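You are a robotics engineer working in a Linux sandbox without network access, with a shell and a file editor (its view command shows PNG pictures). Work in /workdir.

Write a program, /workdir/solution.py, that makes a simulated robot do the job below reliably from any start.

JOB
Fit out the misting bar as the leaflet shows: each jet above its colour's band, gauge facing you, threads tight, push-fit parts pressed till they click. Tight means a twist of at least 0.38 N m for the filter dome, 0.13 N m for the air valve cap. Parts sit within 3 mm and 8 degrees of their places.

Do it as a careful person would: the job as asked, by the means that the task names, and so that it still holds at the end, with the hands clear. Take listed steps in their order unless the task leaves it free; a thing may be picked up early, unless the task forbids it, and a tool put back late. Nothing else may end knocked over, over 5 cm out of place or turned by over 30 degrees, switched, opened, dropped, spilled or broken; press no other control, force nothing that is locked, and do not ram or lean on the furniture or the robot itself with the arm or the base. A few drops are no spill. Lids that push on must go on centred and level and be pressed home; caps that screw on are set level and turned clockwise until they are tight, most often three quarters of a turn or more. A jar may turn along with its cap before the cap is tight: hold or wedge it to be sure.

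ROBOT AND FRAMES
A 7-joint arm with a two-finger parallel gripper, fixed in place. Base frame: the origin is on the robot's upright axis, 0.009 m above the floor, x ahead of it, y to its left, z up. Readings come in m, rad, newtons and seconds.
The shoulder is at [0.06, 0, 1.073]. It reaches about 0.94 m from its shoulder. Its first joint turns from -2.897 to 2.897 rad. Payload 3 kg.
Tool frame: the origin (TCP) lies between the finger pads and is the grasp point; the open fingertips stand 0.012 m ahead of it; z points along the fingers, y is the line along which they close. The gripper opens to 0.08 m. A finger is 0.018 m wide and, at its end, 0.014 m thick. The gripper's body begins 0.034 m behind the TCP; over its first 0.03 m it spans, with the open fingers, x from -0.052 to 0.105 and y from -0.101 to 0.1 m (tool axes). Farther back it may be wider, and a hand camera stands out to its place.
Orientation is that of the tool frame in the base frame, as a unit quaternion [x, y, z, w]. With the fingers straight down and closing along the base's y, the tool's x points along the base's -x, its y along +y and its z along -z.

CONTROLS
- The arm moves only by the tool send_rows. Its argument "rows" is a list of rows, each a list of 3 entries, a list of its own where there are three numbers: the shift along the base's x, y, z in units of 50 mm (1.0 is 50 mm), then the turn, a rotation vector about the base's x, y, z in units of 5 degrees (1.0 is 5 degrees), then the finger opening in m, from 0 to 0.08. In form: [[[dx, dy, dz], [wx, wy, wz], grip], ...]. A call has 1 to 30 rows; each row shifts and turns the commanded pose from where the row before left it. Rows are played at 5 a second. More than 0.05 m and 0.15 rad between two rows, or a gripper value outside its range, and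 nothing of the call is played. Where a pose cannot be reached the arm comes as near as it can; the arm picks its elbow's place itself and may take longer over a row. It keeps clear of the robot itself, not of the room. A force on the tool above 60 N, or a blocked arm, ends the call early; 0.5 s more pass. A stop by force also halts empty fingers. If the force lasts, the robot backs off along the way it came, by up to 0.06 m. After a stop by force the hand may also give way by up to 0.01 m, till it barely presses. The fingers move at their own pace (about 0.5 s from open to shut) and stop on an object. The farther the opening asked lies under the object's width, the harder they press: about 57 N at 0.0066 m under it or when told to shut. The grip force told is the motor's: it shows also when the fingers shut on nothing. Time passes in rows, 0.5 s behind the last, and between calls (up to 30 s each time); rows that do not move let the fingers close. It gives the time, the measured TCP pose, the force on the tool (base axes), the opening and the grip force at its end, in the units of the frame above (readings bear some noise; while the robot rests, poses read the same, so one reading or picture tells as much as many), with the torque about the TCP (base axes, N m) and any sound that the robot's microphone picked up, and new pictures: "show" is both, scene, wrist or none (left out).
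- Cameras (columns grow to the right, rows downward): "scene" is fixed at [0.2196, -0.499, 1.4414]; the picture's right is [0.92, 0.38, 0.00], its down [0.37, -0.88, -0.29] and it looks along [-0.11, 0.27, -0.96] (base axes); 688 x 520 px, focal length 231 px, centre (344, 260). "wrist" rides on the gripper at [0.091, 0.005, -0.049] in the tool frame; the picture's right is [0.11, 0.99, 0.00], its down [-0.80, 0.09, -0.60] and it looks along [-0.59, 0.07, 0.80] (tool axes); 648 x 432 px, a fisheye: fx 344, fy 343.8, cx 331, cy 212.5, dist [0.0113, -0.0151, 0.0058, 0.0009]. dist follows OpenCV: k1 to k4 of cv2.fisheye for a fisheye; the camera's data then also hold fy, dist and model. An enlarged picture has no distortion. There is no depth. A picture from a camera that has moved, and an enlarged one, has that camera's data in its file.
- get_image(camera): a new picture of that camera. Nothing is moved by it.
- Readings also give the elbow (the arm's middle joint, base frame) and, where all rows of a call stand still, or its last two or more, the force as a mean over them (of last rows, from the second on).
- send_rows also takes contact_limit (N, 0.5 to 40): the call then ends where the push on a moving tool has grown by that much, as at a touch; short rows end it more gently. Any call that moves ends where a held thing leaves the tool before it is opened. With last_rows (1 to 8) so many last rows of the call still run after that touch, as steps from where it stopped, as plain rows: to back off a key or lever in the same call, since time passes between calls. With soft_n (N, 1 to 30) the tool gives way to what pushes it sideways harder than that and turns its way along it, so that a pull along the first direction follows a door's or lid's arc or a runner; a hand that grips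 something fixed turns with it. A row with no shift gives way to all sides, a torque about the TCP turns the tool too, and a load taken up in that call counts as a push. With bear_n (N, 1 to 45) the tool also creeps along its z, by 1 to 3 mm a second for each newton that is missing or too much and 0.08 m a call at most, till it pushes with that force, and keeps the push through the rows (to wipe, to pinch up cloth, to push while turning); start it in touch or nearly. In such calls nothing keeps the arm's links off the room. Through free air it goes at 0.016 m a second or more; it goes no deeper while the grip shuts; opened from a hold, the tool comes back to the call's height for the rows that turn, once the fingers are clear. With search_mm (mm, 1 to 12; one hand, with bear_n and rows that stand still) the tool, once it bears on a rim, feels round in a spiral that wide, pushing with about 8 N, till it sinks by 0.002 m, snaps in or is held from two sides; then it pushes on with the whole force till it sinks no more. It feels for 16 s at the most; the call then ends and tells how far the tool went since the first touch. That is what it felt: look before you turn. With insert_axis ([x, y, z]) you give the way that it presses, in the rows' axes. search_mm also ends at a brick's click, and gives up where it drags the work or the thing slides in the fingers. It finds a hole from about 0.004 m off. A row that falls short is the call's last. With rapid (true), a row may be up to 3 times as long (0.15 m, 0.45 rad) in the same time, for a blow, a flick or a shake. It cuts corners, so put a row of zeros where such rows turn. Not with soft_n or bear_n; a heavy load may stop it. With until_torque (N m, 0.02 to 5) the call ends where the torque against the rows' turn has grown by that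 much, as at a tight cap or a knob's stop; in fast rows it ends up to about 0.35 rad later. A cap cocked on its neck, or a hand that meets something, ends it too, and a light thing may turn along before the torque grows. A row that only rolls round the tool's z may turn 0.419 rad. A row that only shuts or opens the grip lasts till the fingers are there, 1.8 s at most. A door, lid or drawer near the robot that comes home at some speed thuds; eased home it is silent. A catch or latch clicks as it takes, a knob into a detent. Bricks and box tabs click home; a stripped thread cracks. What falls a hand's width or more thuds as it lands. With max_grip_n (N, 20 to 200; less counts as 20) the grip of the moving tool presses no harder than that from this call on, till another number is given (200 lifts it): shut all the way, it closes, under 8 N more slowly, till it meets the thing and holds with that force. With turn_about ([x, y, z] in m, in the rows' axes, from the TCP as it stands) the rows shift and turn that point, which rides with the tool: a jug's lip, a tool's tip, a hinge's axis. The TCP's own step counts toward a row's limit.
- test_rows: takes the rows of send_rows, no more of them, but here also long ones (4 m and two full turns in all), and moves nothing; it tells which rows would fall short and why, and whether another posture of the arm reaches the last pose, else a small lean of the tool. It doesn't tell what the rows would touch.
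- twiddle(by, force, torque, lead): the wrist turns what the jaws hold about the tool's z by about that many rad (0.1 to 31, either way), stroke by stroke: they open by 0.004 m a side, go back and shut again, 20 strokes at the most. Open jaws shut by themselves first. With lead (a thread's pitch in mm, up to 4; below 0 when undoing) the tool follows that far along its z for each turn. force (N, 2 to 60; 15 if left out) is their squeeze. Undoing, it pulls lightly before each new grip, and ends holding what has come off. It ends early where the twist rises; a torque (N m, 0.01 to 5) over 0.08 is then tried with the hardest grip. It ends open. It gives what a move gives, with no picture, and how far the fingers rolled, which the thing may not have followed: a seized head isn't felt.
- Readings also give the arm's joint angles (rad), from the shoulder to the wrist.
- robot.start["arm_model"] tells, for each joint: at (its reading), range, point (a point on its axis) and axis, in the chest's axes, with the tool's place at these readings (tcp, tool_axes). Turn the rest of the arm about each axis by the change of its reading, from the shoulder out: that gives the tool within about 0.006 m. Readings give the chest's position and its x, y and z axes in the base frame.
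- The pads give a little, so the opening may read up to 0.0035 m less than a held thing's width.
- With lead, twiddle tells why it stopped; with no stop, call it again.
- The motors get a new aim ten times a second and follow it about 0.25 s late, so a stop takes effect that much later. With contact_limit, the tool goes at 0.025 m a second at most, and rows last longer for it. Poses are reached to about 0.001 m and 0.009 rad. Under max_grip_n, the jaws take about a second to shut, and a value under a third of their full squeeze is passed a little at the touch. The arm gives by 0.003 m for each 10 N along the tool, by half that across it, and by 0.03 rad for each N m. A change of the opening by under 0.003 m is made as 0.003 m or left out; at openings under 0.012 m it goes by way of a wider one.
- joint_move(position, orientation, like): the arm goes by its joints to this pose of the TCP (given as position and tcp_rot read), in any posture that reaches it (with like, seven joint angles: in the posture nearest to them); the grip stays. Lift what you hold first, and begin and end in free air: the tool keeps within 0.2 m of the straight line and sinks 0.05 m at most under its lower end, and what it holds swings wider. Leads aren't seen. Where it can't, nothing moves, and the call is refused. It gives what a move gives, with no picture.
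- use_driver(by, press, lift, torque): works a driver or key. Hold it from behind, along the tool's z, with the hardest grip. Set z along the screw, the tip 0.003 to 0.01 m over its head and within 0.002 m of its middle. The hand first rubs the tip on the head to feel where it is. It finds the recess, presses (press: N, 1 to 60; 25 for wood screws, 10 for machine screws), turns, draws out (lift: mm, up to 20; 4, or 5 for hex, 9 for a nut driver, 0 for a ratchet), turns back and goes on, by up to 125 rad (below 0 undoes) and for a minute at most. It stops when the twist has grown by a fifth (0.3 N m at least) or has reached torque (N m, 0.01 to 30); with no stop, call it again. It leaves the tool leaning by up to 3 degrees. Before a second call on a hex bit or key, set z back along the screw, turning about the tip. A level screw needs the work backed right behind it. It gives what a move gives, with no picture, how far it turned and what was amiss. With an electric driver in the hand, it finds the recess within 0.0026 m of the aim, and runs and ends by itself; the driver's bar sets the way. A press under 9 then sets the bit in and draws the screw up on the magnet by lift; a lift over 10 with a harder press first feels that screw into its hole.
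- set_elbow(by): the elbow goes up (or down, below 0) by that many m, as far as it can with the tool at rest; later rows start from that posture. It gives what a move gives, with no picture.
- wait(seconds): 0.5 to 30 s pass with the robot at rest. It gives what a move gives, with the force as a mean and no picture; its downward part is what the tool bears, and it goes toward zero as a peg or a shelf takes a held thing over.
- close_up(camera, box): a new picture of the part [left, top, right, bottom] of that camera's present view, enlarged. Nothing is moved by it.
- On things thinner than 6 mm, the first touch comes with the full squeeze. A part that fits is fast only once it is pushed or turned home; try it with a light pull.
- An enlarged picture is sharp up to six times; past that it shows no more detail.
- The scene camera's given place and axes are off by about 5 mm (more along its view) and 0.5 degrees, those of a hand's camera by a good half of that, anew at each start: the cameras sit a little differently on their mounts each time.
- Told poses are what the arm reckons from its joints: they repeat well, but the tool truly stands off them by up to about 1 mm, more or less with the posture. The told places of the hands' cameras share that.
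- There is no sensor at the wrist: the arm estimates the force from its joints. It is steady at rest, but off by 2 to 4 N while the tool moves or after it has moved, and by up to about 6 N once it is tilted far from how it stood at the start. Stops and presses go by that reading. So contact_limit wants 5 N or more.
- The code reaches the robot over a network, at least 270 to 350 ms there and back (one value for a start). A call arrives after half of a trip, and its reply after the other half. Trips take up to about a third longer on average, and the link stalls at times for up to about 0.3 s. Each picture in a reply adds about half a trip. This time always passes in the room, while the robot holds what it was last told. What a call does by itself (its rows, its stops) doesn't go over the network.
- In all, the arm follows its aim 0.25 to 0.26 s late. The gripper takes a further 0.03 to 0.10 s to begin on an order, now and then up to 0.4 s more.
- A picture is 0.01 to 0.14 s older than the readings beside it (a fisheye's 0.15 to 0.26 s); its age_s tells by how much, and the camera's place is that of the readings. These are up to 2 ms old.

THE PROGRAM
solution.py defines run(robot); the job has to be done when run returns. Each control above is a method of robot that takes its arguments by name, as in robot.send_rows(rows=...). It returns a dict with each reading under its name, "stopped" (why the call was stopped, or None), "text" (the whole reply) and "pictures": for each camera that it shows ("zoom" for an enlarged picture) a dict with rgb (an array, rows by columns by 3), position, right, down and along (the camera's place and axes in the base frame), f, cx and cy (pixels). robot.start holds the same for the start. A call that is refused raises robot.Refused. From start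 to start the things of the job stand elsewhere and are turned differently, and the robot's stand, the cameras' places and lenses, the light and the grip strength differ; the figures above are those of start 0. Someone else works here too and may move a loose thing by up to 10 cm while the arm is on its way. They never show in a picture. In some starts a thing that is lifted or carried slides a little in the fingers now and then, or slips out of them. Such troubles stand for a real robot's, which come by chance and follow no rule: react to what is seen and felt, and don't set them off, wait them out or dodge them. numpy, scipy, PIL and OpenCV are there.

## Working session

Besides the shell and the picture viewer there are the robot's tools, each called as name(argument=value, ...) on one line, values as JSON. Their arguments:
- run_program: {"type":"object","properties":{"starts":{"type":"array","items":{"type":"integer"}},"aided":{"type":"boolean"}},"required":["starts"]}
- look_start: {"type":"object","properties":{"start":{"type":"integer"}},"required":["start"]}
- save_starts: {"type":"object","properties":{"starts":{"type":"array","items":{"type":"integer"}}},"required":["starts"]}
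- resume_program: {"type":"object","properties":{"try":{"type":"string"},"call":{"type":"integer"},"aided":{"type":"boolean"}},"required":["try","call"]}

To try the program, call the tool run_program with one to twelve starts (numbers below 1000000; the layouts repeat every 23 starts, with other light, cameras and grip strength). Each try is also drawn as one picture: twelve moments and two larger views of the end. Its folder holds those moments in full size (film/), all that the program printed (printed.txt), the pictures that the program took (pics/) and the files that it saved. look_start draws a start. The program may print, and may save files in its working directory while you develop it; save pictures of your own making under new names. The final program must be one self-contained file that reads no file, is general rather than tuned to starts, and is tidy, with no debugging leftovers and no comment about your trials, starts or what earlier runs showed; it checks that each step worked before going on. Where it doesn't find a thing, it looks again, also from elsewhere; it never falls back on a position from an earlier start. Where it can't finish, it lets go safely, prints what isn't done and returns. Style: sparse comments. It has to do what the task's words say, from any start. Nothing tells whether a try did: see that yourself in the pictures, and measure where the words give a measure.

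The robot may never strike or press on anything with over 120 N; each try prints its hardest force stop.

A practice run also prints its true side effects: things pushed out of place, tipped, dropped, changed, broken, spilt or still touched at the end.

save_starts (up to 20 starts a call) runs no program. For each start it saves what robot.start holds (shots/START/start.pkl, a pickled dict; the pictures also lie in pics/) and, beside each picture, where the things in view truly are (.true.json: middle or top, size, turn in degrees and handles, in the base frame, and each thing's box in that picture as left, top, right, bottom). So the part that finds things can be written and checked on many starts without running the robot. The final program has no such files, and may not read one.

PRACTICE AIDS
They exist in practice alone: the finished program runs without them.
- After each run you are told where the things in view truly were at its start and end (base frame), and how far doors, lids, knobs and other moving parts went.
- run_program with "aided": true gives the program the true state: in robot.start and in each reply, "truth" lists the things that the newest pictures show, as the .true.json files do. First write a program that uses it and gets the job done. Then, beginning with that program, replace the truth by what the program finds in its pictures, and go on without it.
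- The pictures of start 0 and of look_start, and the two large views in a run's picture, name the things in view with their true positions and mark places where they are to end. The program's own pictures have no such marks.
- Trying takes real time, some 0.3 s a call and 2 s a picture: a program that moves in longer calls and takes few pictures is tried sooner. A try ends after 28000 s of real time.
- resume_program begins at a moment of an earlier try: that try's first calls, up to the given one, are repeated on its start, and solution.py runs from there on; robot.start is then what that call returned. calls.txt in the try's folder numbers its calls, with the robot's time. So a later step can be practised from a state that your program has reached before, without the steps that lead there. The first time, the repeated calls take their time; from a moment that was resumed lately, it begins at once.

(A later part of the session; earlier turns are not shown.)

```bash
cd /workdir; cat dev/map.py; cat dev/lib.py; cat dev/build.py; cat dev/dbg.py; cat dev/drags.py
```

```text
# map.py run:call:name ...
import sys; sys.path.insert(0,'/workdir/dev')
from lib import *
ims=[]
for a in sys.argv[1:]:
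    run,n,name=a.split(':')
    B,A=runbench(run,int(n)); part=[p for p in B.parts if p.name==name.replace('_',' ') and not p.fitted][0]; P=Planner(A,B,B.solids(part))
    m=part.pose(part.shape.middle); print(a,B.bar.local(m),B.mm,norm((m-A.shoulder)[:2]),'ease',P.ease(part),'slide',P.slide(part) is not None); part.cornered=True
    h=part.pose(part.shape.points)[:,2]
    print('  cornered',P.ease(part),'escapes',len(P.escapes(part)),'touches',len(P.touches(np.array([*m[:2],h.max()]))),'slide',P.slide(part) is not None)
    H=P.relief.maps[SNUG]; im=cv2.applyColorMap(np.uint8(np.clip(np.sqrt(H/0.14),0,1)*255),cv2.COLORMAP_VIRIDIS); im[P.relief.cells(part.pose(part.shape.skin))]=(0,0,255)
    yy,xx=P.relief.cells(np.array([m,m-heading(A.bearing(m))*.12])); cv2.circle(im,(int(xx[1]),int(yy[1])),4,(255,255,255),1); y,x=yy[0],xx[0]
    ims.append(im[y-150:y+130,x-200:x+200][::-1])
cv2.imwrite('/tmp/a.png',np.hstack(ims))
import pickle,sys,glob,json,time
exec(''.join(open(f).read() for f in sorted(glob.glob('/workdir/src/*.py'))))
from mont import mont
np.set_printoptions(precision=4,suppress=True,linewidth=200)
def draw(view,items,crop=None,others=()):
    im=np.clip(255*(view.rgb/255.)**0.8,0,255).astype(np.uint8).copy(); U=[]
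    for sh,po in items:
        m=Match(view,sh,po,0.001,others)
        if not m.count: continue
        for (u,v),s in zip(m.uv,m.support()): cv2.circle(im,(int(u*16),int(v*16)),16,(0,255,0) if s>.5 else (255,0,255),-1,cv2.LINE_AA,4)
        U.append(m.uv)
    if crop and U:
        U=np.concatenate(U); c=(U.min(0)+U.max(0))/2; h=(U.max(0)-U.min(0)).max()/2*1.4+3
        im=cv2.warpAffine(im,np.array([[1,0,h-c[0]],[0,1,h-c[1]]])*crop/2/h,(crop,crop),flags=cv2.INTER_AREA)
    elif crop: im=cv2.resize(im,(crop,crop))
    return im
def truth(s):
    th={}
    for k in range(s%23,32,23):
      for c in ('scene','wrist'):
        for t in json.load(open(f'/workdir/shots/{k}/pics/000_{c}.true.json'))['things']:
            if not any(n==t['name'] and (norm(np.array(c)-t['centre'])<.01 or 'mist' not in n) for n,c in th): th[(t['name'],tuple(t['centre']))]=t
    return list(th.values())
def undump(d):
    v=View.__new__(View); v.__dict__.update(d); v.cache={}
    for k in('told','cam','tool'): setattr(v,k,None if d[k] is None else Pose(*d[k]))
    return v
def survey(s):
    f=sorted(glob.glob(f'/workdir/runs/*_start{s}/survey.pkl'))[-1]
    D,b,st=pickle.load(open(f,'rb')); V={}
    for n,d in D: V.setdefault(n,[]).append(undump(d))
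    return V,Pose(*b),st
def cal(s):
    V,_,st=survey(s); p,R,sc,mount=pickle.load(open('/workdir/dev/cal.pkl','rb'))[s]
    for vs in V.values():
        for v in vs: v.remount(mount)
    return V,Pose(p,R),sc,mount,st
class FakeRobot:
    def __init__(s,st): s.start=st
    def get_image(s,camera): return s.start
def bench(s):
    V,bar,sc,m,st=cal(s); B=Bench(bar,sc,V['cal']); d=pickle.load(open(f'/workdir/dev/bench/bench{s}.pkl','rb')); P=lambda p:p and Pose(*p)
    for p,q in zip(B.parts,d['parts']): p.pose=P(q)
    B.rack,B.board,B.wood,B.front=P(d['rack']),P(d['board']),d['wood'],d['front']; B.leaflet=d['leaf'] and (P(d['leaf'][0]),d['leaf'][1])
    if d['peg']: B.sites['peg']=P(d['peg'])
    A=Arm(FakeRobot(st)); A.mount=m
    return B,A,V
def runview(run,n):
    v=undump(pickle.load(open(f'/workdir/runs/{run}/v{n:03d}.pkl','rb')))
    vs=sorted(int(f.split('/v')[-1][:-4]) for f in glob.glob(f'/workdir/runs/{run}/v*.pkl')); ps=sorted(glob.glob(f'/workdir/runs/{run}/pics/*_zoom.png'),key=lambda f:int(f.split('/')[-1].split('_')[0]))
    v.rgb=cv2.imread(ps[vs.index(n)])[...,::-1].copy(); return v
RESUMED={}
def runbench(run,n):
    d=pickle.load(open(f'/workdir/runs/{run}/s{n:03d}.pkl','rb')); P=lambda p:p and Pose(*p)
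    ca,rb=Bench.__dict__['colour_at'],Bench.read_bands; Bench.colour_at=staticmethod(lambda s:d['white']); Bench.read_bands=lambda s,v:d['bands']
    B=Bench(P(d['bar']),d['sc'],[]); Bench.colour_at,Bench.read_bands=ca,rb
    for p,(q,f,h) in zip(B.parts,d['parts']): p.pose,p.fitted,p.hue=P(q),f,h
    B.rack,B.board,B.wood,B.front=P(d['rack']),P(d['board']),d['wood'],d['front']; B.leaflet=d['leaf'] and (P(d['leaf'][0]),d['leaf'][1])
    if d['peg']: B.sites['peg']=P(d['peg'])
    A=Arm(FakeRobot(survey(int(run.split('start')[1])%23)[2])); A.mount=d['mount']
    return B,A
import sys,glob
# build.py [state.pkl|-] [slots...]
s=''.join(open(f).read() for f in sorted(glob.glob('/workdir/src/*.py')))+open('/workdir/dev/dbg.py').read()
a=sys.argv[1:]
if a and a[0]!='-': s+='STATE=%r\n'%open(a[0],'rb').read()
if a[1:]: s+='ONLY=%r\n'%[int(x) for x in a[1:]]
import os
if os.environ.get('FAULTS'): s+='FAULTS=%s; ONLY=ONLY or (None if STATE else list(range(18)))\n'%os.environ['FAULTS']
open('/workdir/solution.py','w').write(s); compile(s,'s','exec')


# ---- dev layer
import pickle, time, traceback
np.set_printoptions(precision=2,suppress=True,linewidth=200)
LOG=open('log.txt','w'); NP=[0]; J=[None]; VIEW=[None]
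def L(*a): print(*a,file=LOG,flush=True)
def dumpv(v):
    d=dict(v.__dict__); d['cache']={}
    for k in('told','cam','tool'): d[k]=None if d[k] is None else (d[k].p,d[k].R)
    d['rgb']=None
    return d
def loc(p): return (J[0].bench.bar.local(p)*1e3).round(1) if J[0] and J[0].bench else p
def pos(po): return None if po is None else '%s tilt %.1f az %.0f'%(loc(po.p),np.degrees(angle(po.axis,UP)),np.degrees(azimuth(po.axis@J[0].bench.bar.R)))
def draw(view,items,name):
    im=np.clip(255*(view.rgb/255.)**0.7,0,255).astype(np.uint8).copy()
    for sh,po in items:
        if po is None: continue
        m=Match(view,sh,po,0.001)
        if m.count:
            for (u,v),s in zip(m.uv,m.support()): cv2.circle(im,(int(u*16),int(v*16)),24,(0,255,0) if s>.5 else (255,0,255),-1,cv2.LINE_AA,4)
    cv2.imwrite('d%03d_%s.jpg'%(NP[0],name.replace(' ','_')),im[...,::-1])
KNOWN='time|position|tcp_rot|ft_force|mean force|torque|gripper_width|grip_force|joint angles|elbow|chest position|chest axes|fingers rolled|strokes|stops so far|stopped|text|pictures|heard'.split('|')
class Spy:
    def __init__(s,r): s.r=r; s.start=r.start; s.Refused=r.Refused
    def __getattr__(s,n):
        def f(**k):
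            r=getattr(s.r,n)(**k); NP[0]+=1
            if 'position' in r and n not in('close_up','get_image'):
                R=J[0].bench.bar.R if J[0] and J[0].bench else np.eye(3)
                L('  #%d'%NP[0],n[:4],len(k.get('rows',())),{a:b for a,b in k.items() if a!='rows'} or '','t%.0f'%r['time'],loc(r['position']),'F',(np.array(r['ft_force'])@R).round(0),'w%.1f g%.1f'%(r['gripper_width']*1e3,r['grip_force']),('TOUCH' if 'as was asked' in (r['stopped'] or '') else (r['stopped'] or '').split(';')[0]),r.get('heard',''),r.get('fingers rolled',''))
                X={a:b for a,b in r.items() if a not in KNOWN and a[:8] not in('joints a','stopped ')}
                if X or n=='set_elbow': L('   extra',X,'q',np.array(r['joint angles']))
            return r
        return f
def wrapm(cls,name,post=None,pre=None):
    old=getattr(cls,name)
    def new(s,*a,**k):
        c=pre(s,*a,**k) if pre else None
        try: r=old(s,*a,**k)
        except Setback as e:
            if not getattr(e,'told',0): L('SETBACK',name,e); e.told=1
            if post and name in('sight','check_hold'): post(s,c,None,*a,**k)
            raise
        if post: post(s,c,r,*a,**k)
        return r
    setattr(cls,name,new)
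BEST=[(0,None)]
wrapm(Bench,'likeness',lambda s,c,r,view,part,pose,*a:BEST.__setitem__(0,max(BEST[0],(r[0],pose),key=lambda b:b[0])))
def keepview(s,c,r,*a): BEST[0]=(0,None); VIEW[0]=r; pickle.dump(dumpv(r),open('v%03d.pkl'%NP[0],'wb'))
wrapm(Arm,'close_up',keepview)
def p_sight(s,c,r,part,slot=None,view=None):
    pose=slot.seat if slot else c
    sc,po=BEST[0]; po=part.pose or po; L(' %s#%d'%('seat' if slot else 'sight',NP[0]),part.name,'%.2f'%sc,pos(po),'moved',None if po is None else loc(po.p)-loc(pose.p)); draw(VIEW[0],[(part.shape,po)],'see_'+part.name)
wrapm(Job,'sight',p_sight,lambda s,part,*a,**k:part.pose)
def p_hold(s,c,r):
    part,c,n=c
    if n==NP[0]: return
    g=UP*HANDLING[part.kind].grip*MM; po=s.arm.tool*s.hold
    L(' hold#%d'%NP[0],part.name,'%.2f'%s.bench.likeness(VIEW[0],part,po,())[0],'d',(s.hold(g)-c(g))*1e3,'rot',np.degrees(rotvec(s.hold.R@c.R.T)),'grip',s.hold(g)*1e3); draw(VIEW[0],[(part.shape,po)],'hold_'+part.name)
wrapm(Job,'check_hold',p_hold,lambda s:(s.held,s.hold,NP[0]))
def p_mouth(s,c,r,slot):
    L(' mouth#%d'%NP[0],r@s.bench.bar.R*1e3,'q',s.arm.joints); draw(VIEW[0],[(slot.host[0],slot.host[1].shifted(r))],'mouth_'+slot.name)
wrapm(Job,'sight_mouth',p_mouth)
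wrapm(Job,'lower',lambda s,c,r,low,h:L(' lowered#%d: calls %d tool-lowest'%(NP[0],NP[0]-c),loc(s.arm.tool.p)-loc(low.p),'allowed %.1f'%((h-low.p[2])*1e3),'lean %.0f'%np.degrees(angle(low.axis,-UP))),lambda s,*a:NP[0])
P2=lambda p:p and (p.p,p.R)
def save(s,part,slot):
    B=s.bench; Lf=B.leaflet
    L('== #%d'%NP[0],'slot',s.slots.index(slot),part.name,pos(part.pose))
    pickle.dump(dict(bar=P2(B.bar),sc=B.mm/MM,mount=s.arm.mount,white=B.white,bands=B.bands,parts=[(P2(p.pose),p.fitted,p.hue) for p in B.parts],rack=P2(B.rack),board=P2(B.board),peg=P2(B.sites.get('peg')),leaf=Lf and (P2(Lf[0]),Lf[1]),wood=B.wood,front=B.front,slot=s.slots.index(slot)),open('s%03d.pkl'%NP[0],'wb'))
wrapm(Job,'advance',None,save)
def p_fill(s,c,r,slot):
    L('FILLED' if r else 'FAILED',slot.name)
    if not r: print('FAILED',slot.name)
wrapm(Job,'fill',p_fill)
wrapm(Job,'__init__',None,lambda s,r:J.__setitem__(0,s))
def restore(d):
    P=lambda p:p and Pose(*p)
    ca,rb=Bench.__dict__['colour_at'],Bench.read_bands; Bench.colour_at=staticmethod(lambda s:d['white']); Bench.read_bands=lambda s,v:d['bands']
    B=Bench(P(d['bar']),d['sc'],[]); Bench.colour_at,Bench.read_bands=ca,rb
    for p,(q,f,h) in zip(B.parts,d['parts']): p.pose,p.fitted,p.hue=P(q),f,h; p.offered=p.handled=q is None
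    B.rack,B.board,B.wood,B.front=P(d['rack']),P(d['board']),d['wood'],d['front']; B.leaflet=d['leaf'] and (P(d['leaf'][0]),d['leaf'][1])
    if d['peg']: B.sites['peg']=P(d['peg'])
    return B
_run=run; STATE=None; ONLY=None; FAULTS=0; RNG=[None]
_go=Arm.go
def go(s,*poses,stride=0.035):
    part=J[0].held
    if FAULTS and part and len(poses)>4 and not hasattr(part,'dropped'):
        RNG[0]=RNG[0] or np.random.default_rng(int(abs(s.rest).sum()*1e6+J[0].bench.white.sum()*100))
        if RNG[0].random()<FAULTS:
            part.dropped=1; W=s.waypoints(poses,stride); i=RNG[0].integers(min(3,len(W)-4),min(len(W)-3,12)); keep=s.opening
            rows=[]; W=[s.aim]+W[:i+4]
            for k,(a,b) in enumerate(zip(W,W[1:])): rows.append([((b.p-a.p)/.05).tolist(),(np.degrees(rotvec(b.R@a.R.T))/5).tolist(),keep if k<i else min(s.width+.008,.08)])
            if rows[:-20]:
                for k in range(0,len(rows)-20,30): s.robot.send_rows(rows=rows[:-20][k:k+30])
            r=s.note(s.robot.send_rows(rows=rows[-20:])); s.aim=s.tool; s.move(s.aim); s.slipped_at=W[min(i+2,len(W)-1)].p
            L('DROPPED #%d'%NP[0],part.name,loc(s.slipped_at)); j=int(np.argmin([norm(p.p-s.tool.p) for p in poses])); poses=poses[j:]
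    return _go(s,*poses,stride=stride)
Arm.go=go
def run(robot):
    robot=Spy(robot)
    try:
        if STATE is None and ONLY is None: return _run(robot)
        job=Job(robot)
        if FAULTS: globals()['print']=lambda *a,**k: __import__('builtins').print(*a,**k) if k or str(a[0])[:6] in('FAILED','Traceb') or len(str(a[0]))>200 else None
        if STATE is None: job.find_bar(); job.survey(); first=0
        else:
            d=pickle.loads(STATE); job.bench=restore(d); job.arm.mount=d['mount']; job.slots=job.bench.slots(); first=d['slot']
        for i in ONLY or range(first,18):
            if not job.fill(job.slots[i]): break
    except Exception: traceback.print_exc(file=LOG); LOG.flush(); print(traceback.format_exc()[-600:])
import re,glob,sys
for f in sorted(glob.glob('/workdir/runs/*/log.txt')):
    if f.split('/')[-2][:3]<(sys.argv[1] if sys.argv[1:] else '035'): continue
    L=open(f).read().split('\n')
    for i,l in enumerate(L):
        if "'contact_limit': 20" in l and any("'contact_limit': 6" in x for x in L[i-6:i]) and not any('SETB' in x for x in L[i-6:i]):
            b=next((x for x in L[i::-1] if x.startswith(' sight')),''); a=next((x for x in L[i:] if x.startswith(' sight')),'')
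            P=lambda x:[float(v) for v in re.search(r'\[([^\]]*)\]',re.sub(r'\{.*\}','',x)).group(1).split()]
            try: print(f.split('/')[-2],l.split()[0],re.search(r'#\d+ ([a-z ]+)',b).group(1),re.search(r'tilt.*?az \S+',b).group(0),'hand',[round(u-v) for u,v in zip(P(l),P(L[i-1]))],'part',[round(u-v) for u,v in zip(P(a),P(b))],re.search(r' (\d\.\d\d) ',a).group(1),re.search(r'w[\d.]+',l).group(0))
            except Exception as e: print(f,l[:40],e)
```

```bash
cd /workdir; cat src/d_models.py src/g_arm.py; ls runs | tail -30
```

```text
# ---------------------------------------------------------------- the hand, the bar and the parts

SEEN_BOXES = 7
PAD_NOTCH, FINGERTIP = np.array([8.8, 0, 3.2]) * MM, np.array([9, 0, 12]) * MM
BENCH_HEIGHT = 0.735
PORT_X, PORT_TOP = np.array([0, 65, 130, 195]), 56
FIXTURES = {"gauge port": (-65, 58), "head": (-135, 70), "valve": (260, 78)}
PLATE = np.array([[-205, -44, 0], [314, 44, 8]])
CLAMPS = [np.array([[x - 5, -19, 0], [x + 5, 19, 18]]) for x in (-90, 32, 163, 226)]
RACK = np.array([[-115, -85, 0], [115, 25, 16]])
RACK_HOLES = np.array([[x, y, 0] for x in (-90, -30, 30, 90) for y in (0, -64)])
BOARD, BOARD_HOLE = np.array([[-40, -35, 0], [110, 35, 16]]), np.array([80, 0, 16])
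GAUGE_CENTRE = UP * 44
RING_WALL = 24
ROUGHNESS = {"dome": 1.0 * MM, "cap": 0.7 * MM, "gauge": 0.6 * MM}
HOLDER_LEVEL = {"riser": 5, "ring": 25, "jet": 7}
SEARCH_ORDER = ("dome", "cap", "ring", "cartridge", "float", "gauge", "riser", "jet", "spreader")
COLOURS = ("blue", "orange", "green", "red")
ALONG_X = turn(EY * np.pi / 2)
ALONG_Y = turn(-EX * np.pi / 2)

# Heights in mm: where a part is gripped, how much higher will do, how deep it sits; the grip force in N.
Handling = namedtuple("Handling", "grip leeway depth force fixing")
HANDLING = {
    "float": Handling(34, 6.5, 26, 25, "loose"),
    "ring": Handling(0.5, 5.5, 11.4, 20, "loose"),
    "cartridge": Handling(52, 6.5, 10, 30, "loose"),
    "cap": Handling(12, 6.5, 10.2, 40, "thread"),
    "dome": Handling(40, 6.5, 8, 200, "thread"),
    "gauge": Handling(44, 6.5, 12, 200, "click"),
    "riser": Handling(71, 7, 11, 200, "click"),
    "jet": Handling(16.5, 7, 9, 36, "click"),
    "spreader": Handling(16.9, 6.5, 8, 40, "click"),
}

PROFILES = {
    "port": [([(0, -11), (10.8, -11), (10.8, -3), (10, -3), (10, -1), (9, 0), (5, 0), (4.15, -0.9), (4.15, -10),
               (0, -10)], [3, 7])],
    "pipe": [([(0, -203), (8, -203), (8, -189), (14.5, -189)]
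              + [(r, x + dx) for x in (-65, *PORT_X, 260) for r, dx in ((14, -18), (16, -18), (16, 18), (14, 18))]
              + [(14, 287), (17, 287), (17, 305), (0, 305)], [], Pose(UP * 28 * MM, ALONG_X))],
    "holder": [([(0, 0), (30, 0), (30, 16), (0, 16)], [])],
    "peg": [([(0, -9), (23.5, -9), (23.5, 0), (20.3, 0), (20.3, 5), (19, 6.5), (0, 6.5)], [])],
    "gauge port": [([(0, -12), (11, -12), (11, -1), (10, 0), (6.8, 0), (5.93, -0.9), (5.93, -11), (0, -11)], [5])],
    "head": [([(0, -62), (26.7, -62), (26.7, -11.9), (26.4, -11.6), (21.5, -11.6), (21.5, -0.9), (20.6, 0), (16.3, 0),
               (15.6, -0.7), (15.6, -10), (0, -10)], [2, 5, 8])],
    "valve": [([(0, -35), (15, -35), (15, -1), (14, 0), (12, 0), (10.9, -1), (10.9, -30), (0, -30)], [5])],
    "float": [([(0, 0), (8, 0), (10, 2), (10, 34), (8, 36), (0, 36)], [])],
    "ring": [([(22.4, 0), (26.4, 0), (26.4, 3.5), (22.4, 3.5)], [])],
    "cartridge": [([(11.5, 0), (14, 0), (15, 1), (15, 5), (14.3, 5), (14.3, 28), (15, 28), (15, 32), (14.3, 32),
                    (14.3, 55), (15, 55), (15, 59), (14, 60), (11.5, 60)], [0, 4, 5, 8, 9, 13])],
    "cap": [([(15.5, 0), (19, 0), (19, 18.7), (15, 24.6), (2.9, 24.6), (2.9, 21.5), (13, 21.5), (15.5, 17)], [0, 4])],
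    "dome": [([(22, 0), (26, 0), (26, 13.3), (24.3, 15.5), (23.4, 57), (18.5, 64.3), (0, 64.3), (0, 61), (17, 61),
               (22, 13)], [0])],
    "gauge": [([(0, 0), (4.8, 0), (5.75, 1), (5.75, 12), (8.7, 12), (8.7, 24), (0, 24)], []),
              ([(0, -11), (20.6, -11), (22, -9.6), (22, 9.6), (20.6, 11), (0, 11)], [1, 4], Pose(GAUGE_CENTRE * MM, ALONG_Y))],
    "riser": [([(0, 0), (3.2, 0), (4, 0.8), (4, 11), (7.5, 11), (7.5, 14), (6, 15), (6, 63), (8, 66), (8, 78), (7, 79),
                (4.9, 79), (4.1, 78.2), (4.1, 69), (0, 69)], [12])],
    "jet": [([(0, 0), (3.2, 0), (4, 0.8), (4, 9), (8.6, 9), (8.6, 21.2), (7.1, 23), (3, 23), (3, 30), (2.2, 31),
              (0, 31)], [])],
    "spreader": [([(3.1, 0), (6.7, 0), (7.4, 0.7), (7.4, 10.3), (5.1, 12.3), (10.5, 16.2), (10.5, 17.8), (0, 17.8),
                   (0, 9), (3.1, 9)], [0, 3, 6])],
}


@lru_cache
def make_shapes(scale):
    return {name: Shape(*[Lathe(*spec, scale=scale) for spec in specs]) for name, specs in PROFILES.items()}


def hand_boxes(opening):
    """The hand as boxes (low corner, high corner) in tool axes; the fingertips come first."""
    w = opening / 2 / MM
    boxes = []
    for x, y0, y1, z0, z1 in ((9, 0, 13.5, -5, 12), (9.5, 5, 20, -15, -5), (10.5, 8, 26, -34, -15)):
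        boxes += [((-x, w + y0, z0), (x, w + y1, z1)), ((-x, -w - y1, z0), (x, -w - y0, z1))]
    boxes += [((-19, -101, -55), (19, 101, -35)), ((-26, -104, -104), (26, 104, -55)),
              ((-53, -16, -81), (0, 16, -42)), ((66, -20, -84), (96, 20, -44)), ((96, -20, -84), (108, 20, -55)),
              ((25, -10, -100), (70, 10, -62)), ((-46, -46, -260), (46, 46, -88)),
              ((-56, -56, -160), (0, 0, -105)), ((-68, -68, -160), (-10, -10, -108)),
              ((-82, -82, -160), (-28, -28, -110)), ((-62, -62, -270), (62, 62, -160))]
    return np.array(boxes) * MM


# ---------------------------------------------------------------- the arm

FINGERS_DOWN = np.diag([-1.0, 1.0, -1.0])


class Setback(Exception):
    """A step did not work out; it may be tried again."""


class OutOfReach(Setback):
    """The joints could not follow."""


def hand_down(yaw, pitch=0.0):
    """Fingers down with the camera looking along yaw; a positive pitch swings the fingers that way too."""
    return turn(UP * yaw) @ turn(-EY * pitch) @ FINGERS_DOWN


class Arm:
    def __init__(self, robot):
        self.robot = robot
        start, model = robot.start, robot.start["arm_model"]
        chest = Pose(start["chest position"], np.array(start["chest axes"]).T)
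        self.rest = np.array(model["at"])
        self.limits = np.array(model["range"])
        self.pivots, self.axes = chest(model["point"]), unit(np.array(model["axis"]) @ chest.R.T)
        self.rest_tool = chest * Pose(model["tcp"], np.array(model["tool_axes"]).T)
        self.shoulder = self.pivots[0]
        self.clicked, self.slipped_at = False, None
        self.note(start)
        self.aim, self.opening = self.tool, min(self.width, 0.08)
        self.mount = np.zeros(6)
        self.lens = robot.get_image(camera="wrist")["pictures"]["wrist"]
        self.eye = self.tool.inv() * View(self.lens).told

    def note(self, reply):
        self.tool = Pose(reply["position"], Rotation.from_quat(reply["tcp_rot"]).as_matrix())
        self.joints = np.array(reply["joint angles"])
        self.force = np.array(reply["ft_force"])
        self.width, self.squeeze = reply["gripper_width"], reply["grip_force"]
        for sound in re.findall("snap|click|pop", str(reply.get("heard"))):
            self.clicked = sound != "pop"
        return reply

    def bearing(self, point):
        return azimuth(point - self.shoulder)

    def split(self, pose):
        """A tool pose's roll from the arm's own direction, and its tilt as a rotation vector in the arm's axes."""
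        R = turn(-UP * self.bearing(pose.p)) @ pose.R
        tilt = swing(-UP, R[:, 2])
        middle = -self.limits[6].mean()
        return wrap(azimuth(-(tilt.T @ R)[:, 0]) - middle) + middle, rotvec(tilt)

    def between(self, a, b):
        """Poses from a to b, turning the way round that the wrist allows."""
        (roll_a, tilt_a), (roll_b, tilt_b) = self.split(a), self.split(b)
        sweep = abs(roll_b - roll_a) + norm(tilt_b - tilt_a) + abs(wrap(self.bearing(b.p) - self.bearing(a.p)))
        count = int(max(norm(b.p - a.p) / 0.03, sweep / 0.14)) + 1
        poses = []
        for u in np.arange(1, count + 1) / count:
            p = a.p + u * (b.p - a.p)
            poses.append(Pose(p, turn(UP * self.bearing(p)) @ turn(tilt_a + u * (tilt_b - tilt_a))
                              @ hand_down(roll_a + u * (roll_b - roll_a))))
        return poses

    def forward(self, q):
        link, pivots, axes = Pose(), [], []
        for pivot, axis, change in zip(self.pivots, self.axes, q - self.rest):
            pivots.append(link(pivot))
            axes.append(link.R @ axis)
            R = turn(axis * change)
            link = link * Pose(pivot - R @ pivot, R)
        return link * self.rest_tool, np.array(pivots), np.array(axes)

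    def solve(self, pose):
        """Joint angles for a tool pose with the elbow up and some room to every limit, or None."""
        wrist, shoulder = self.rest_tool.local(self.pivots[5]), pose.local(self.shoulder)
        links = np.linalg.norm(np.diff(self.pivots[[1, 3, 5]], axis=0), axis=1)
        if np.hypot(norm(shoulder[:2]) - norm(wrist[:2]), shoulder[2] - wrist[2]) > links.sum() - 3 * MM:
            return None
        q = np.array([self.bearing(pose.p), 0.6, 0, 1.7, 0, 0.85, -self.split(pose)[0]])
        low, high = self.limits[:, 0] + 0.1, self.limits[:, 1] - 0.1
        low[3], high[3] = 0.55, 2.8
        weight = np.array([1, 1, 0.35, 1, 0.7, 1, 1])
        for _ in range(30):
            q = np.clip(q, low, high)
            tool, pivots, axes = self.forward(q)
            error = np.concatenate([pose.p - tool.p, 0.3 * rotvec(pose.R @ tool.R.T)])
            if norm(error) < 0.5 * MM:
                return q
            J = np.vstack([np.cross(axes, tool.p - pivots).T, 0.3 * axes.T])
            free = weight
            for _ in range(2):
                step = free ** 2 * (J.T @ np.linalg.solve(J * free ** 2 @ J.T + 1e-5 * np.eye(6), error))
                free = np.where((q + step < low) & (q <= low) | (q + step > high) & (q >= high), 0, free)
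            q = q + step * min(1, 0.5 / np.abs(step).max())
        return None

    def waypoints(self, poses, stride):
        points = [self.aim]
        for pose in poses:
            last = points[-1]
            shift, swivel = pose.p - last.p, rotvec(pose.R @ last.R.T)
            count = int(max(norm(shift) / stride, norm(swivel) / 0.14) * 0.999) + 1
            points += [Pose(last.p + u * shift, turn(u * swivel) @ last.R) for u in np.arange(1, count + 1) / count]
        return points[1:]

    def move(self, *poses, stride=0.035, settle=1, **options):
        """Goes through the poses; returns why it was stopped on the way, or None."""
        ahead = self.waypoints(poses + poses[-1:] * settle, stride)
        while ahead:
            leg = ahead[:30]
            rows = [[((b.p - a.p) / 0.05).tolist(), (np.degrees(rotvec(b.R @ a.R.T)) / 5).tolist(), self.opening]
                    for a, b in zip([self.aim] + leg, leg)]
            stopped = self.note(self.robot.send_rows(rows=rows, **options))["stopped"]
            if ahead[30:] and norm(self.tool.p - leg[-1].p) > 0.02:
                stopped = stopped or "short"
            self.aim = self.tool if stopped else leg[-1]
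            if not stopped:
                ahead = ahead[30:]
            elif "left the tool" in stopped:  # the next look at the fingers tells whether it is really gone
                self.slipped_at = self.tool.p
                reached = np.argmin([norm(pose.p - self.tool.p) + 0.1 * norm(pose.R - self.tool.R) for pose in leg])
                ahead = self.waypoints(ahead[reached + 1:], stride)
            else:
                return stopped
        return None

    def go(self, *poses, stride=0.035):
        """Moves through free air."""
        far = norm(poses[-1].p - self.tool.p) > 8 * MM
        stopped = self.move(*poses, stride=stride, settle=2)
        miss, twist = self.tool.p - self.aim.p, rotvec(self.tool.R @ self.aim.R.T)
        if far:
            share = 1.0 if norm(miss) > MM else 0.4
            self.aim = Pose(self.aim.p + share * miss, turn(twist * (1.0 if norm(twist) > 0.012 else 0.4)) @ self.aim.R)
        if stopped or norm(miss) > 0.015 or norm(twist) > 0.1:
            self.aim = self.tool
            raise Setback(stopped) if stopped not in (None, "short") else OutOfReach("the arm does not get there")

    def raise_elbow(self):
        """The elbow drifts sideways and down as the hand turns; this brings it back up."""
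        _, pivots, _ = self.forward(self.joints)
        if abs((pivots[3] - self.shoulder) @ unit(np.cross(pivots[5] - self.shoulder, UP))) > 0.1:
            self.note(self.robot.set_elbow(by=0.3))

    def ease_wrist(self, clear):
        """Tips the hand till the wrist has its usual bend again, keeping each pose at the height clear(pose) or above."""
        low, high = [-0.8, 0.6, self.limits[6, 0] + 1.3], [0.8, np.inf, self.limits[6, 1] - 1.3]
        for _ in range(40):
            q, self.aim = self.joints, self.tool
            step = np.r_[q[:4], np.clip(q[4:], low, high)] - q
            if np.abs(step).max() < 0.2:
                return
            step[5] *= q[5] < 0.35 or abs(q[4]) < 1
            pose = Pose(self.tool.p, self.forward(q + np.clip(step, -0.14, 0.14))[0].R)
            if self.move(pose.shifted(UP * max(clear(pose) - pose.p[2], 0)), stride=0.02):
                raise Setback("the wrist does not come free")

    def grip(self, opening, force=200):
        self.opening = float(np.clip(opening, 0, 0.08))
        self.move(self.aim, max_grip_n=force)
        return self.width

    def mean_squeeze(self):
        return np.mean([self.note(self.robot.wait(seconds=0.5))["grip_force"] for _ in range(3)])

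    def twiddle(self, **how):
        stopped = self.note(self.robot.twiddle(**how))["stopped"]
        self.aim, self.opening = self.tool, min(self.width, 0.08)
        return stopped

    def camera(self, tool=None):
        """The hand camera as it would stand with the tool at that pose."""
        view = View(self.lens, tool or self.tool, opening=self.width)
        view.told = view.tool * self.eye
        view.remount(self.mount)
        return view

    def aimed_at(self, point, R, distance, ahead=0.0):
        """The tool pose that has the point in the middle of the picture, or that angle further from the fingers."""
        eye = self.camera(Pose(R=R)).cam
        return Pose(point - eye.p - distance * turn(R[:, 1] * ahead) @ eye.axis, R)

    def overview(self):
        return View(self.robot.get_image(camera="scene")["pictures"]["scene"])

    def picture(self):
        return View(self.robot.get_image(camera="wrist")["pictures"]["wrist"], self.tool, self.mount, self.width)

    def close_up(self, point, radius):
        view = self.camera()
        half = np.clip(np.arctan(radius / norm(point - view.cam.p)) * view.f[0], 50, view.size[1] / 2)
        middle = np.clip(view.project(point), half, view.size - half)
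        box = [int(round(x)) for x in (*(middle - half), *(middle + half))]
        return View(self.robot.close_up(camera="wrist", box=box)["pictures"]["zoom"], self.tool, self.mount, self.width)


060_start182
061_start253
061_start255
061_start256
061_start257
061_start258
061_start262
061_start263
061_start264
061_start265
061_start267
061_start269
061_start275
062_start137
062_start145
062_start168
062_start275
063_start256
064_start277
064_start282
064_start283
064_start284
064_start289
064_start291
064_start293
064_start294
064_start295
064_start296
064_start297
064_start298
```

```bash
cd /workdir; grep -n "==\|SETB\|sight\|FAILED" runs/064_start283/log.txt | grep -i "red\|SETB" | head -60; python dev/map.py 064_start283:486:red_jet 064_start284:375:orange_jet; ls runs/064_start283/s*.pkl | head -3
```

```text
16: sight#35 red jet 0.98 [175.8 -22.5  15.4] tilt 89.8 az -35 moved [ 0.6  0.1 -0.2]
24: sight#43 red jet 1.00 [191.  -29.3  16.1] tilt 89.9 az -4 moved [-7.8 -0.3  0.7]
26: sight#45 red jet 0.99 [191.3 -29.3  16.2] tilt 89.8 az -4 moved [0.3 0.  0.1]
35: sight#54 red jet 0.99 [191.2 -23.6  16.1] tilt 89.8 az -4 moved [ 1.1 12.1 -0.1]
37: sight#56 red jet 0.99 [191.1 -23.4  15.8] tilt 89.9 az -4 moved [-0.1  0.2 -0.3]
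46: sight#65 red jet 0.98 [194.7 -24.7  16.4] tilt 90.1 az -8 moved [10.4  6.5  0.6]
48: sight#67 red jet 0.98 [194.7 -24.9  16.1] tilt 89.8 az -8 moved [ 0.  -0.2 -0.3]
57:SETBACK sight the red jet is not where it was expected
58: sight#76 red jet 0.00 None moved None
64: sight#83 red jet 0.96 [191.6 -24.5  15.2] tilt 90.3 az -8 moved [ 0.9 -0.4  1.1]
73:SETBACK sight the red jet is not where it was expected
74: sight#92 red jet 0.37 [194.6 -61.2   8.3] tilt 90.8 az 28 moved [ -1.  -27.7  -6.9]
420:SETBACK advance there is no room to grip the orange jet
433:SETBACK check_hold the orange jet has slipped out of the fingers
510:== #479 slot 13 red jet [189.3 -54.3   6.6] tilt 89.4 az -3
512: sight#481 red jet 0.83 [189.4 -52.9   7.7] tilt 90.4 az -1 moved [0.1 1.4 1.1]
514: sight#483 red jet 0.84 [189.4 -53.    7.7] tilt 90.3 az -1 moved [ 0.  -0.1  0. ]
515:SETBACK advance there is no room to grip the red jet
519:== #486 slot 13 red jet [189.4 -53.    7.7] tilt 90.3 az -1
521: sight#488 red jet 0.83 [189.4 -53.1   8.1] tilt 89.8 az -2 moved [ 0.  -0.1  0.4]
523: sight#490 red jet 0.84 [189.4 -53.2   8.3] tilt 89.8 az -2 moved [ 0.  -0.1  0.2]
524:SETBACK advance there is no room to grip the red jet
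528:== #493 slot 13 red jet [189.4 -53.2   8.3] tilt 89.8 az -2
530: sight#495 red jet 0.83 [189.3 -52.8   7.9] tilt 89.8 az -2 moved [-0.1  0.4 -0.4]
532: sight#497 red jet 0.84 [189.4 -53.    7.8] tilt 89.8 az -2 moved [ 0.1 -0.2 -0.1]
533:SETBACK advance there is no room to grip the red jet
545:== #516 slot 13 red jet [189.4 -53.    7.8] tilt 89.8 az -2
547: sight#518 red jet 0.84 [189.5 -52.8   8. ] tilt 90.4 az -1 moved [0.1 0.2 0.2]
549: sight#520 red jet 0.84 [189.2 -53.    8.3] tilt 90.4 az -1 moved [-0.3 -0.2  0.3]
550:SETBACK advance there is no room to grip the red jet
554:== #523 slot 13 red jet [189.2 -53.    8.3] tilt 90.4 az -1
556: sight#525 red jet 0.84 [189.3 -53.    8.5] tilt 89.8 az -2 moved [0.1 0.  0.2]
558: sight#527 red jet 0.83 [189.2 -53.    8.5] tilt 89.8 az -2 moved [-0.1  0.   0. ]
559:SETBACK advance there is no room to grip the red jet
563:== #530 slot 13 red jet [189.2 -53.    8.5] tilt 89.8 az -2
565: sight#532 red jet 0.83 [189.3 -53.2   8. ] tilt 89.9 az -2 moved [ 0.1 -0.2 -0.5]
567: sight#534 red jet 0.83 [189.2 -53.1   7.9] tilt 89.8 az -2 moved [-0.1  0.1 -0.1]
568:SETBACK advance there is no room to grip the red jet
580:== #553 slot 13 red jet [189.2 -53.1   7.9] tilt 89.8 az -2
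582: sight#555 red jet 0.84 [189.2 -53.    8.1] tilt 90.3 az -1 moved [0.  0.1 0.2]
584: sight#557 red jet 0.83 [189.2 -53.    8.1] tilt 90.3 az -1 moved [0. 0. 0.]
585:SETBACK advance there is no room to grip the red jet
589:== #560 slot 13 red jet [189.2 -53.    8.1] tilt 90.3 az -1
591: sight#562 red jet 0.84 [189.4 -52.9   8.1] tilt 89.8 az -2 moved [0.2 0.1 0. ]
593: sight#564 red jet 0.83 [189.4 -52.9   8.2] tilt 89.7 az -2 moved [0.  0.  0.1]
594:SETBACK advance there is no room to grip the red jet
598:== #567 slot 13 red jet [189.4 -52.9   8.2] tilt 89.7 az -2
600: sight#569 red jet 0.83 [189.3 -53.1   8. ] tilt 89.8 az -2 moved [-0.1 -0.2 -0.2]
602: sight#571 red jet 0.84 [189.3 -53.    7.9] tilt 89.8 az -2 moved [ 0.   0.1 -0.1]
603:SETBACK advance there is no room to grip the red jet
615:== #590 slot 13 red jet [189.3 -53.    7.9] tilt 89.8 az -2
617: sight#592 red jet 0.83 [189.3 -53.2   8.2] tilt 90.3 az -1 moved [ 0.  -0.2  0.3]
619: sight#594 red jet 0.84 [189.3 -53.1   8.4] tilt 90.3 az -1 moved [0.  0.1 0.2]
620:SETBACK advance there is no room to grip the red jet
624:== #597 slot 13 red jet [189.3 -53.1   8.4] tilt 90.3 az -1
626: sight#599 red jet 0.83 [189.3 -52.8   8.2] tilt 89.9 az -2 moved [ 0.   0.3 -0.2]
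628: sight#601 red jet 0.83 [189.3 -52.8   8.1] tilt 89.9 az -2 moved [ 0.   0.  -0.1]
629:SETBACK advance there is no room to grip the red jet
633:== #604 slot 13 red jet [189.3 -52.8   8.1] tilt 89.9 az -2
635: sight#606 red jet 0.83 [189.4 -52.8   7.8] tilt 89.8 az -2 moved [ 0.1  0.  -0.3]
064_start283:486:red_jet [ 0.2048 -0.0534  0.0077] 0.0009952805266866833 0.6652580990221385 ease inf slide False
  cornered inf escapes 0 touches 9 slide False
064_start284:375:orange_jet [ 0.1911 -0.029   0.0173] 0.0010686021136588548 0.6901845568658128 ease inf slide False
  cornered inf escapes 27 touches 0 slide False
runs/064_start283/s097.pkl
runs/064_start283/s111.pkl
runs/064_start283/s204.pkl
```

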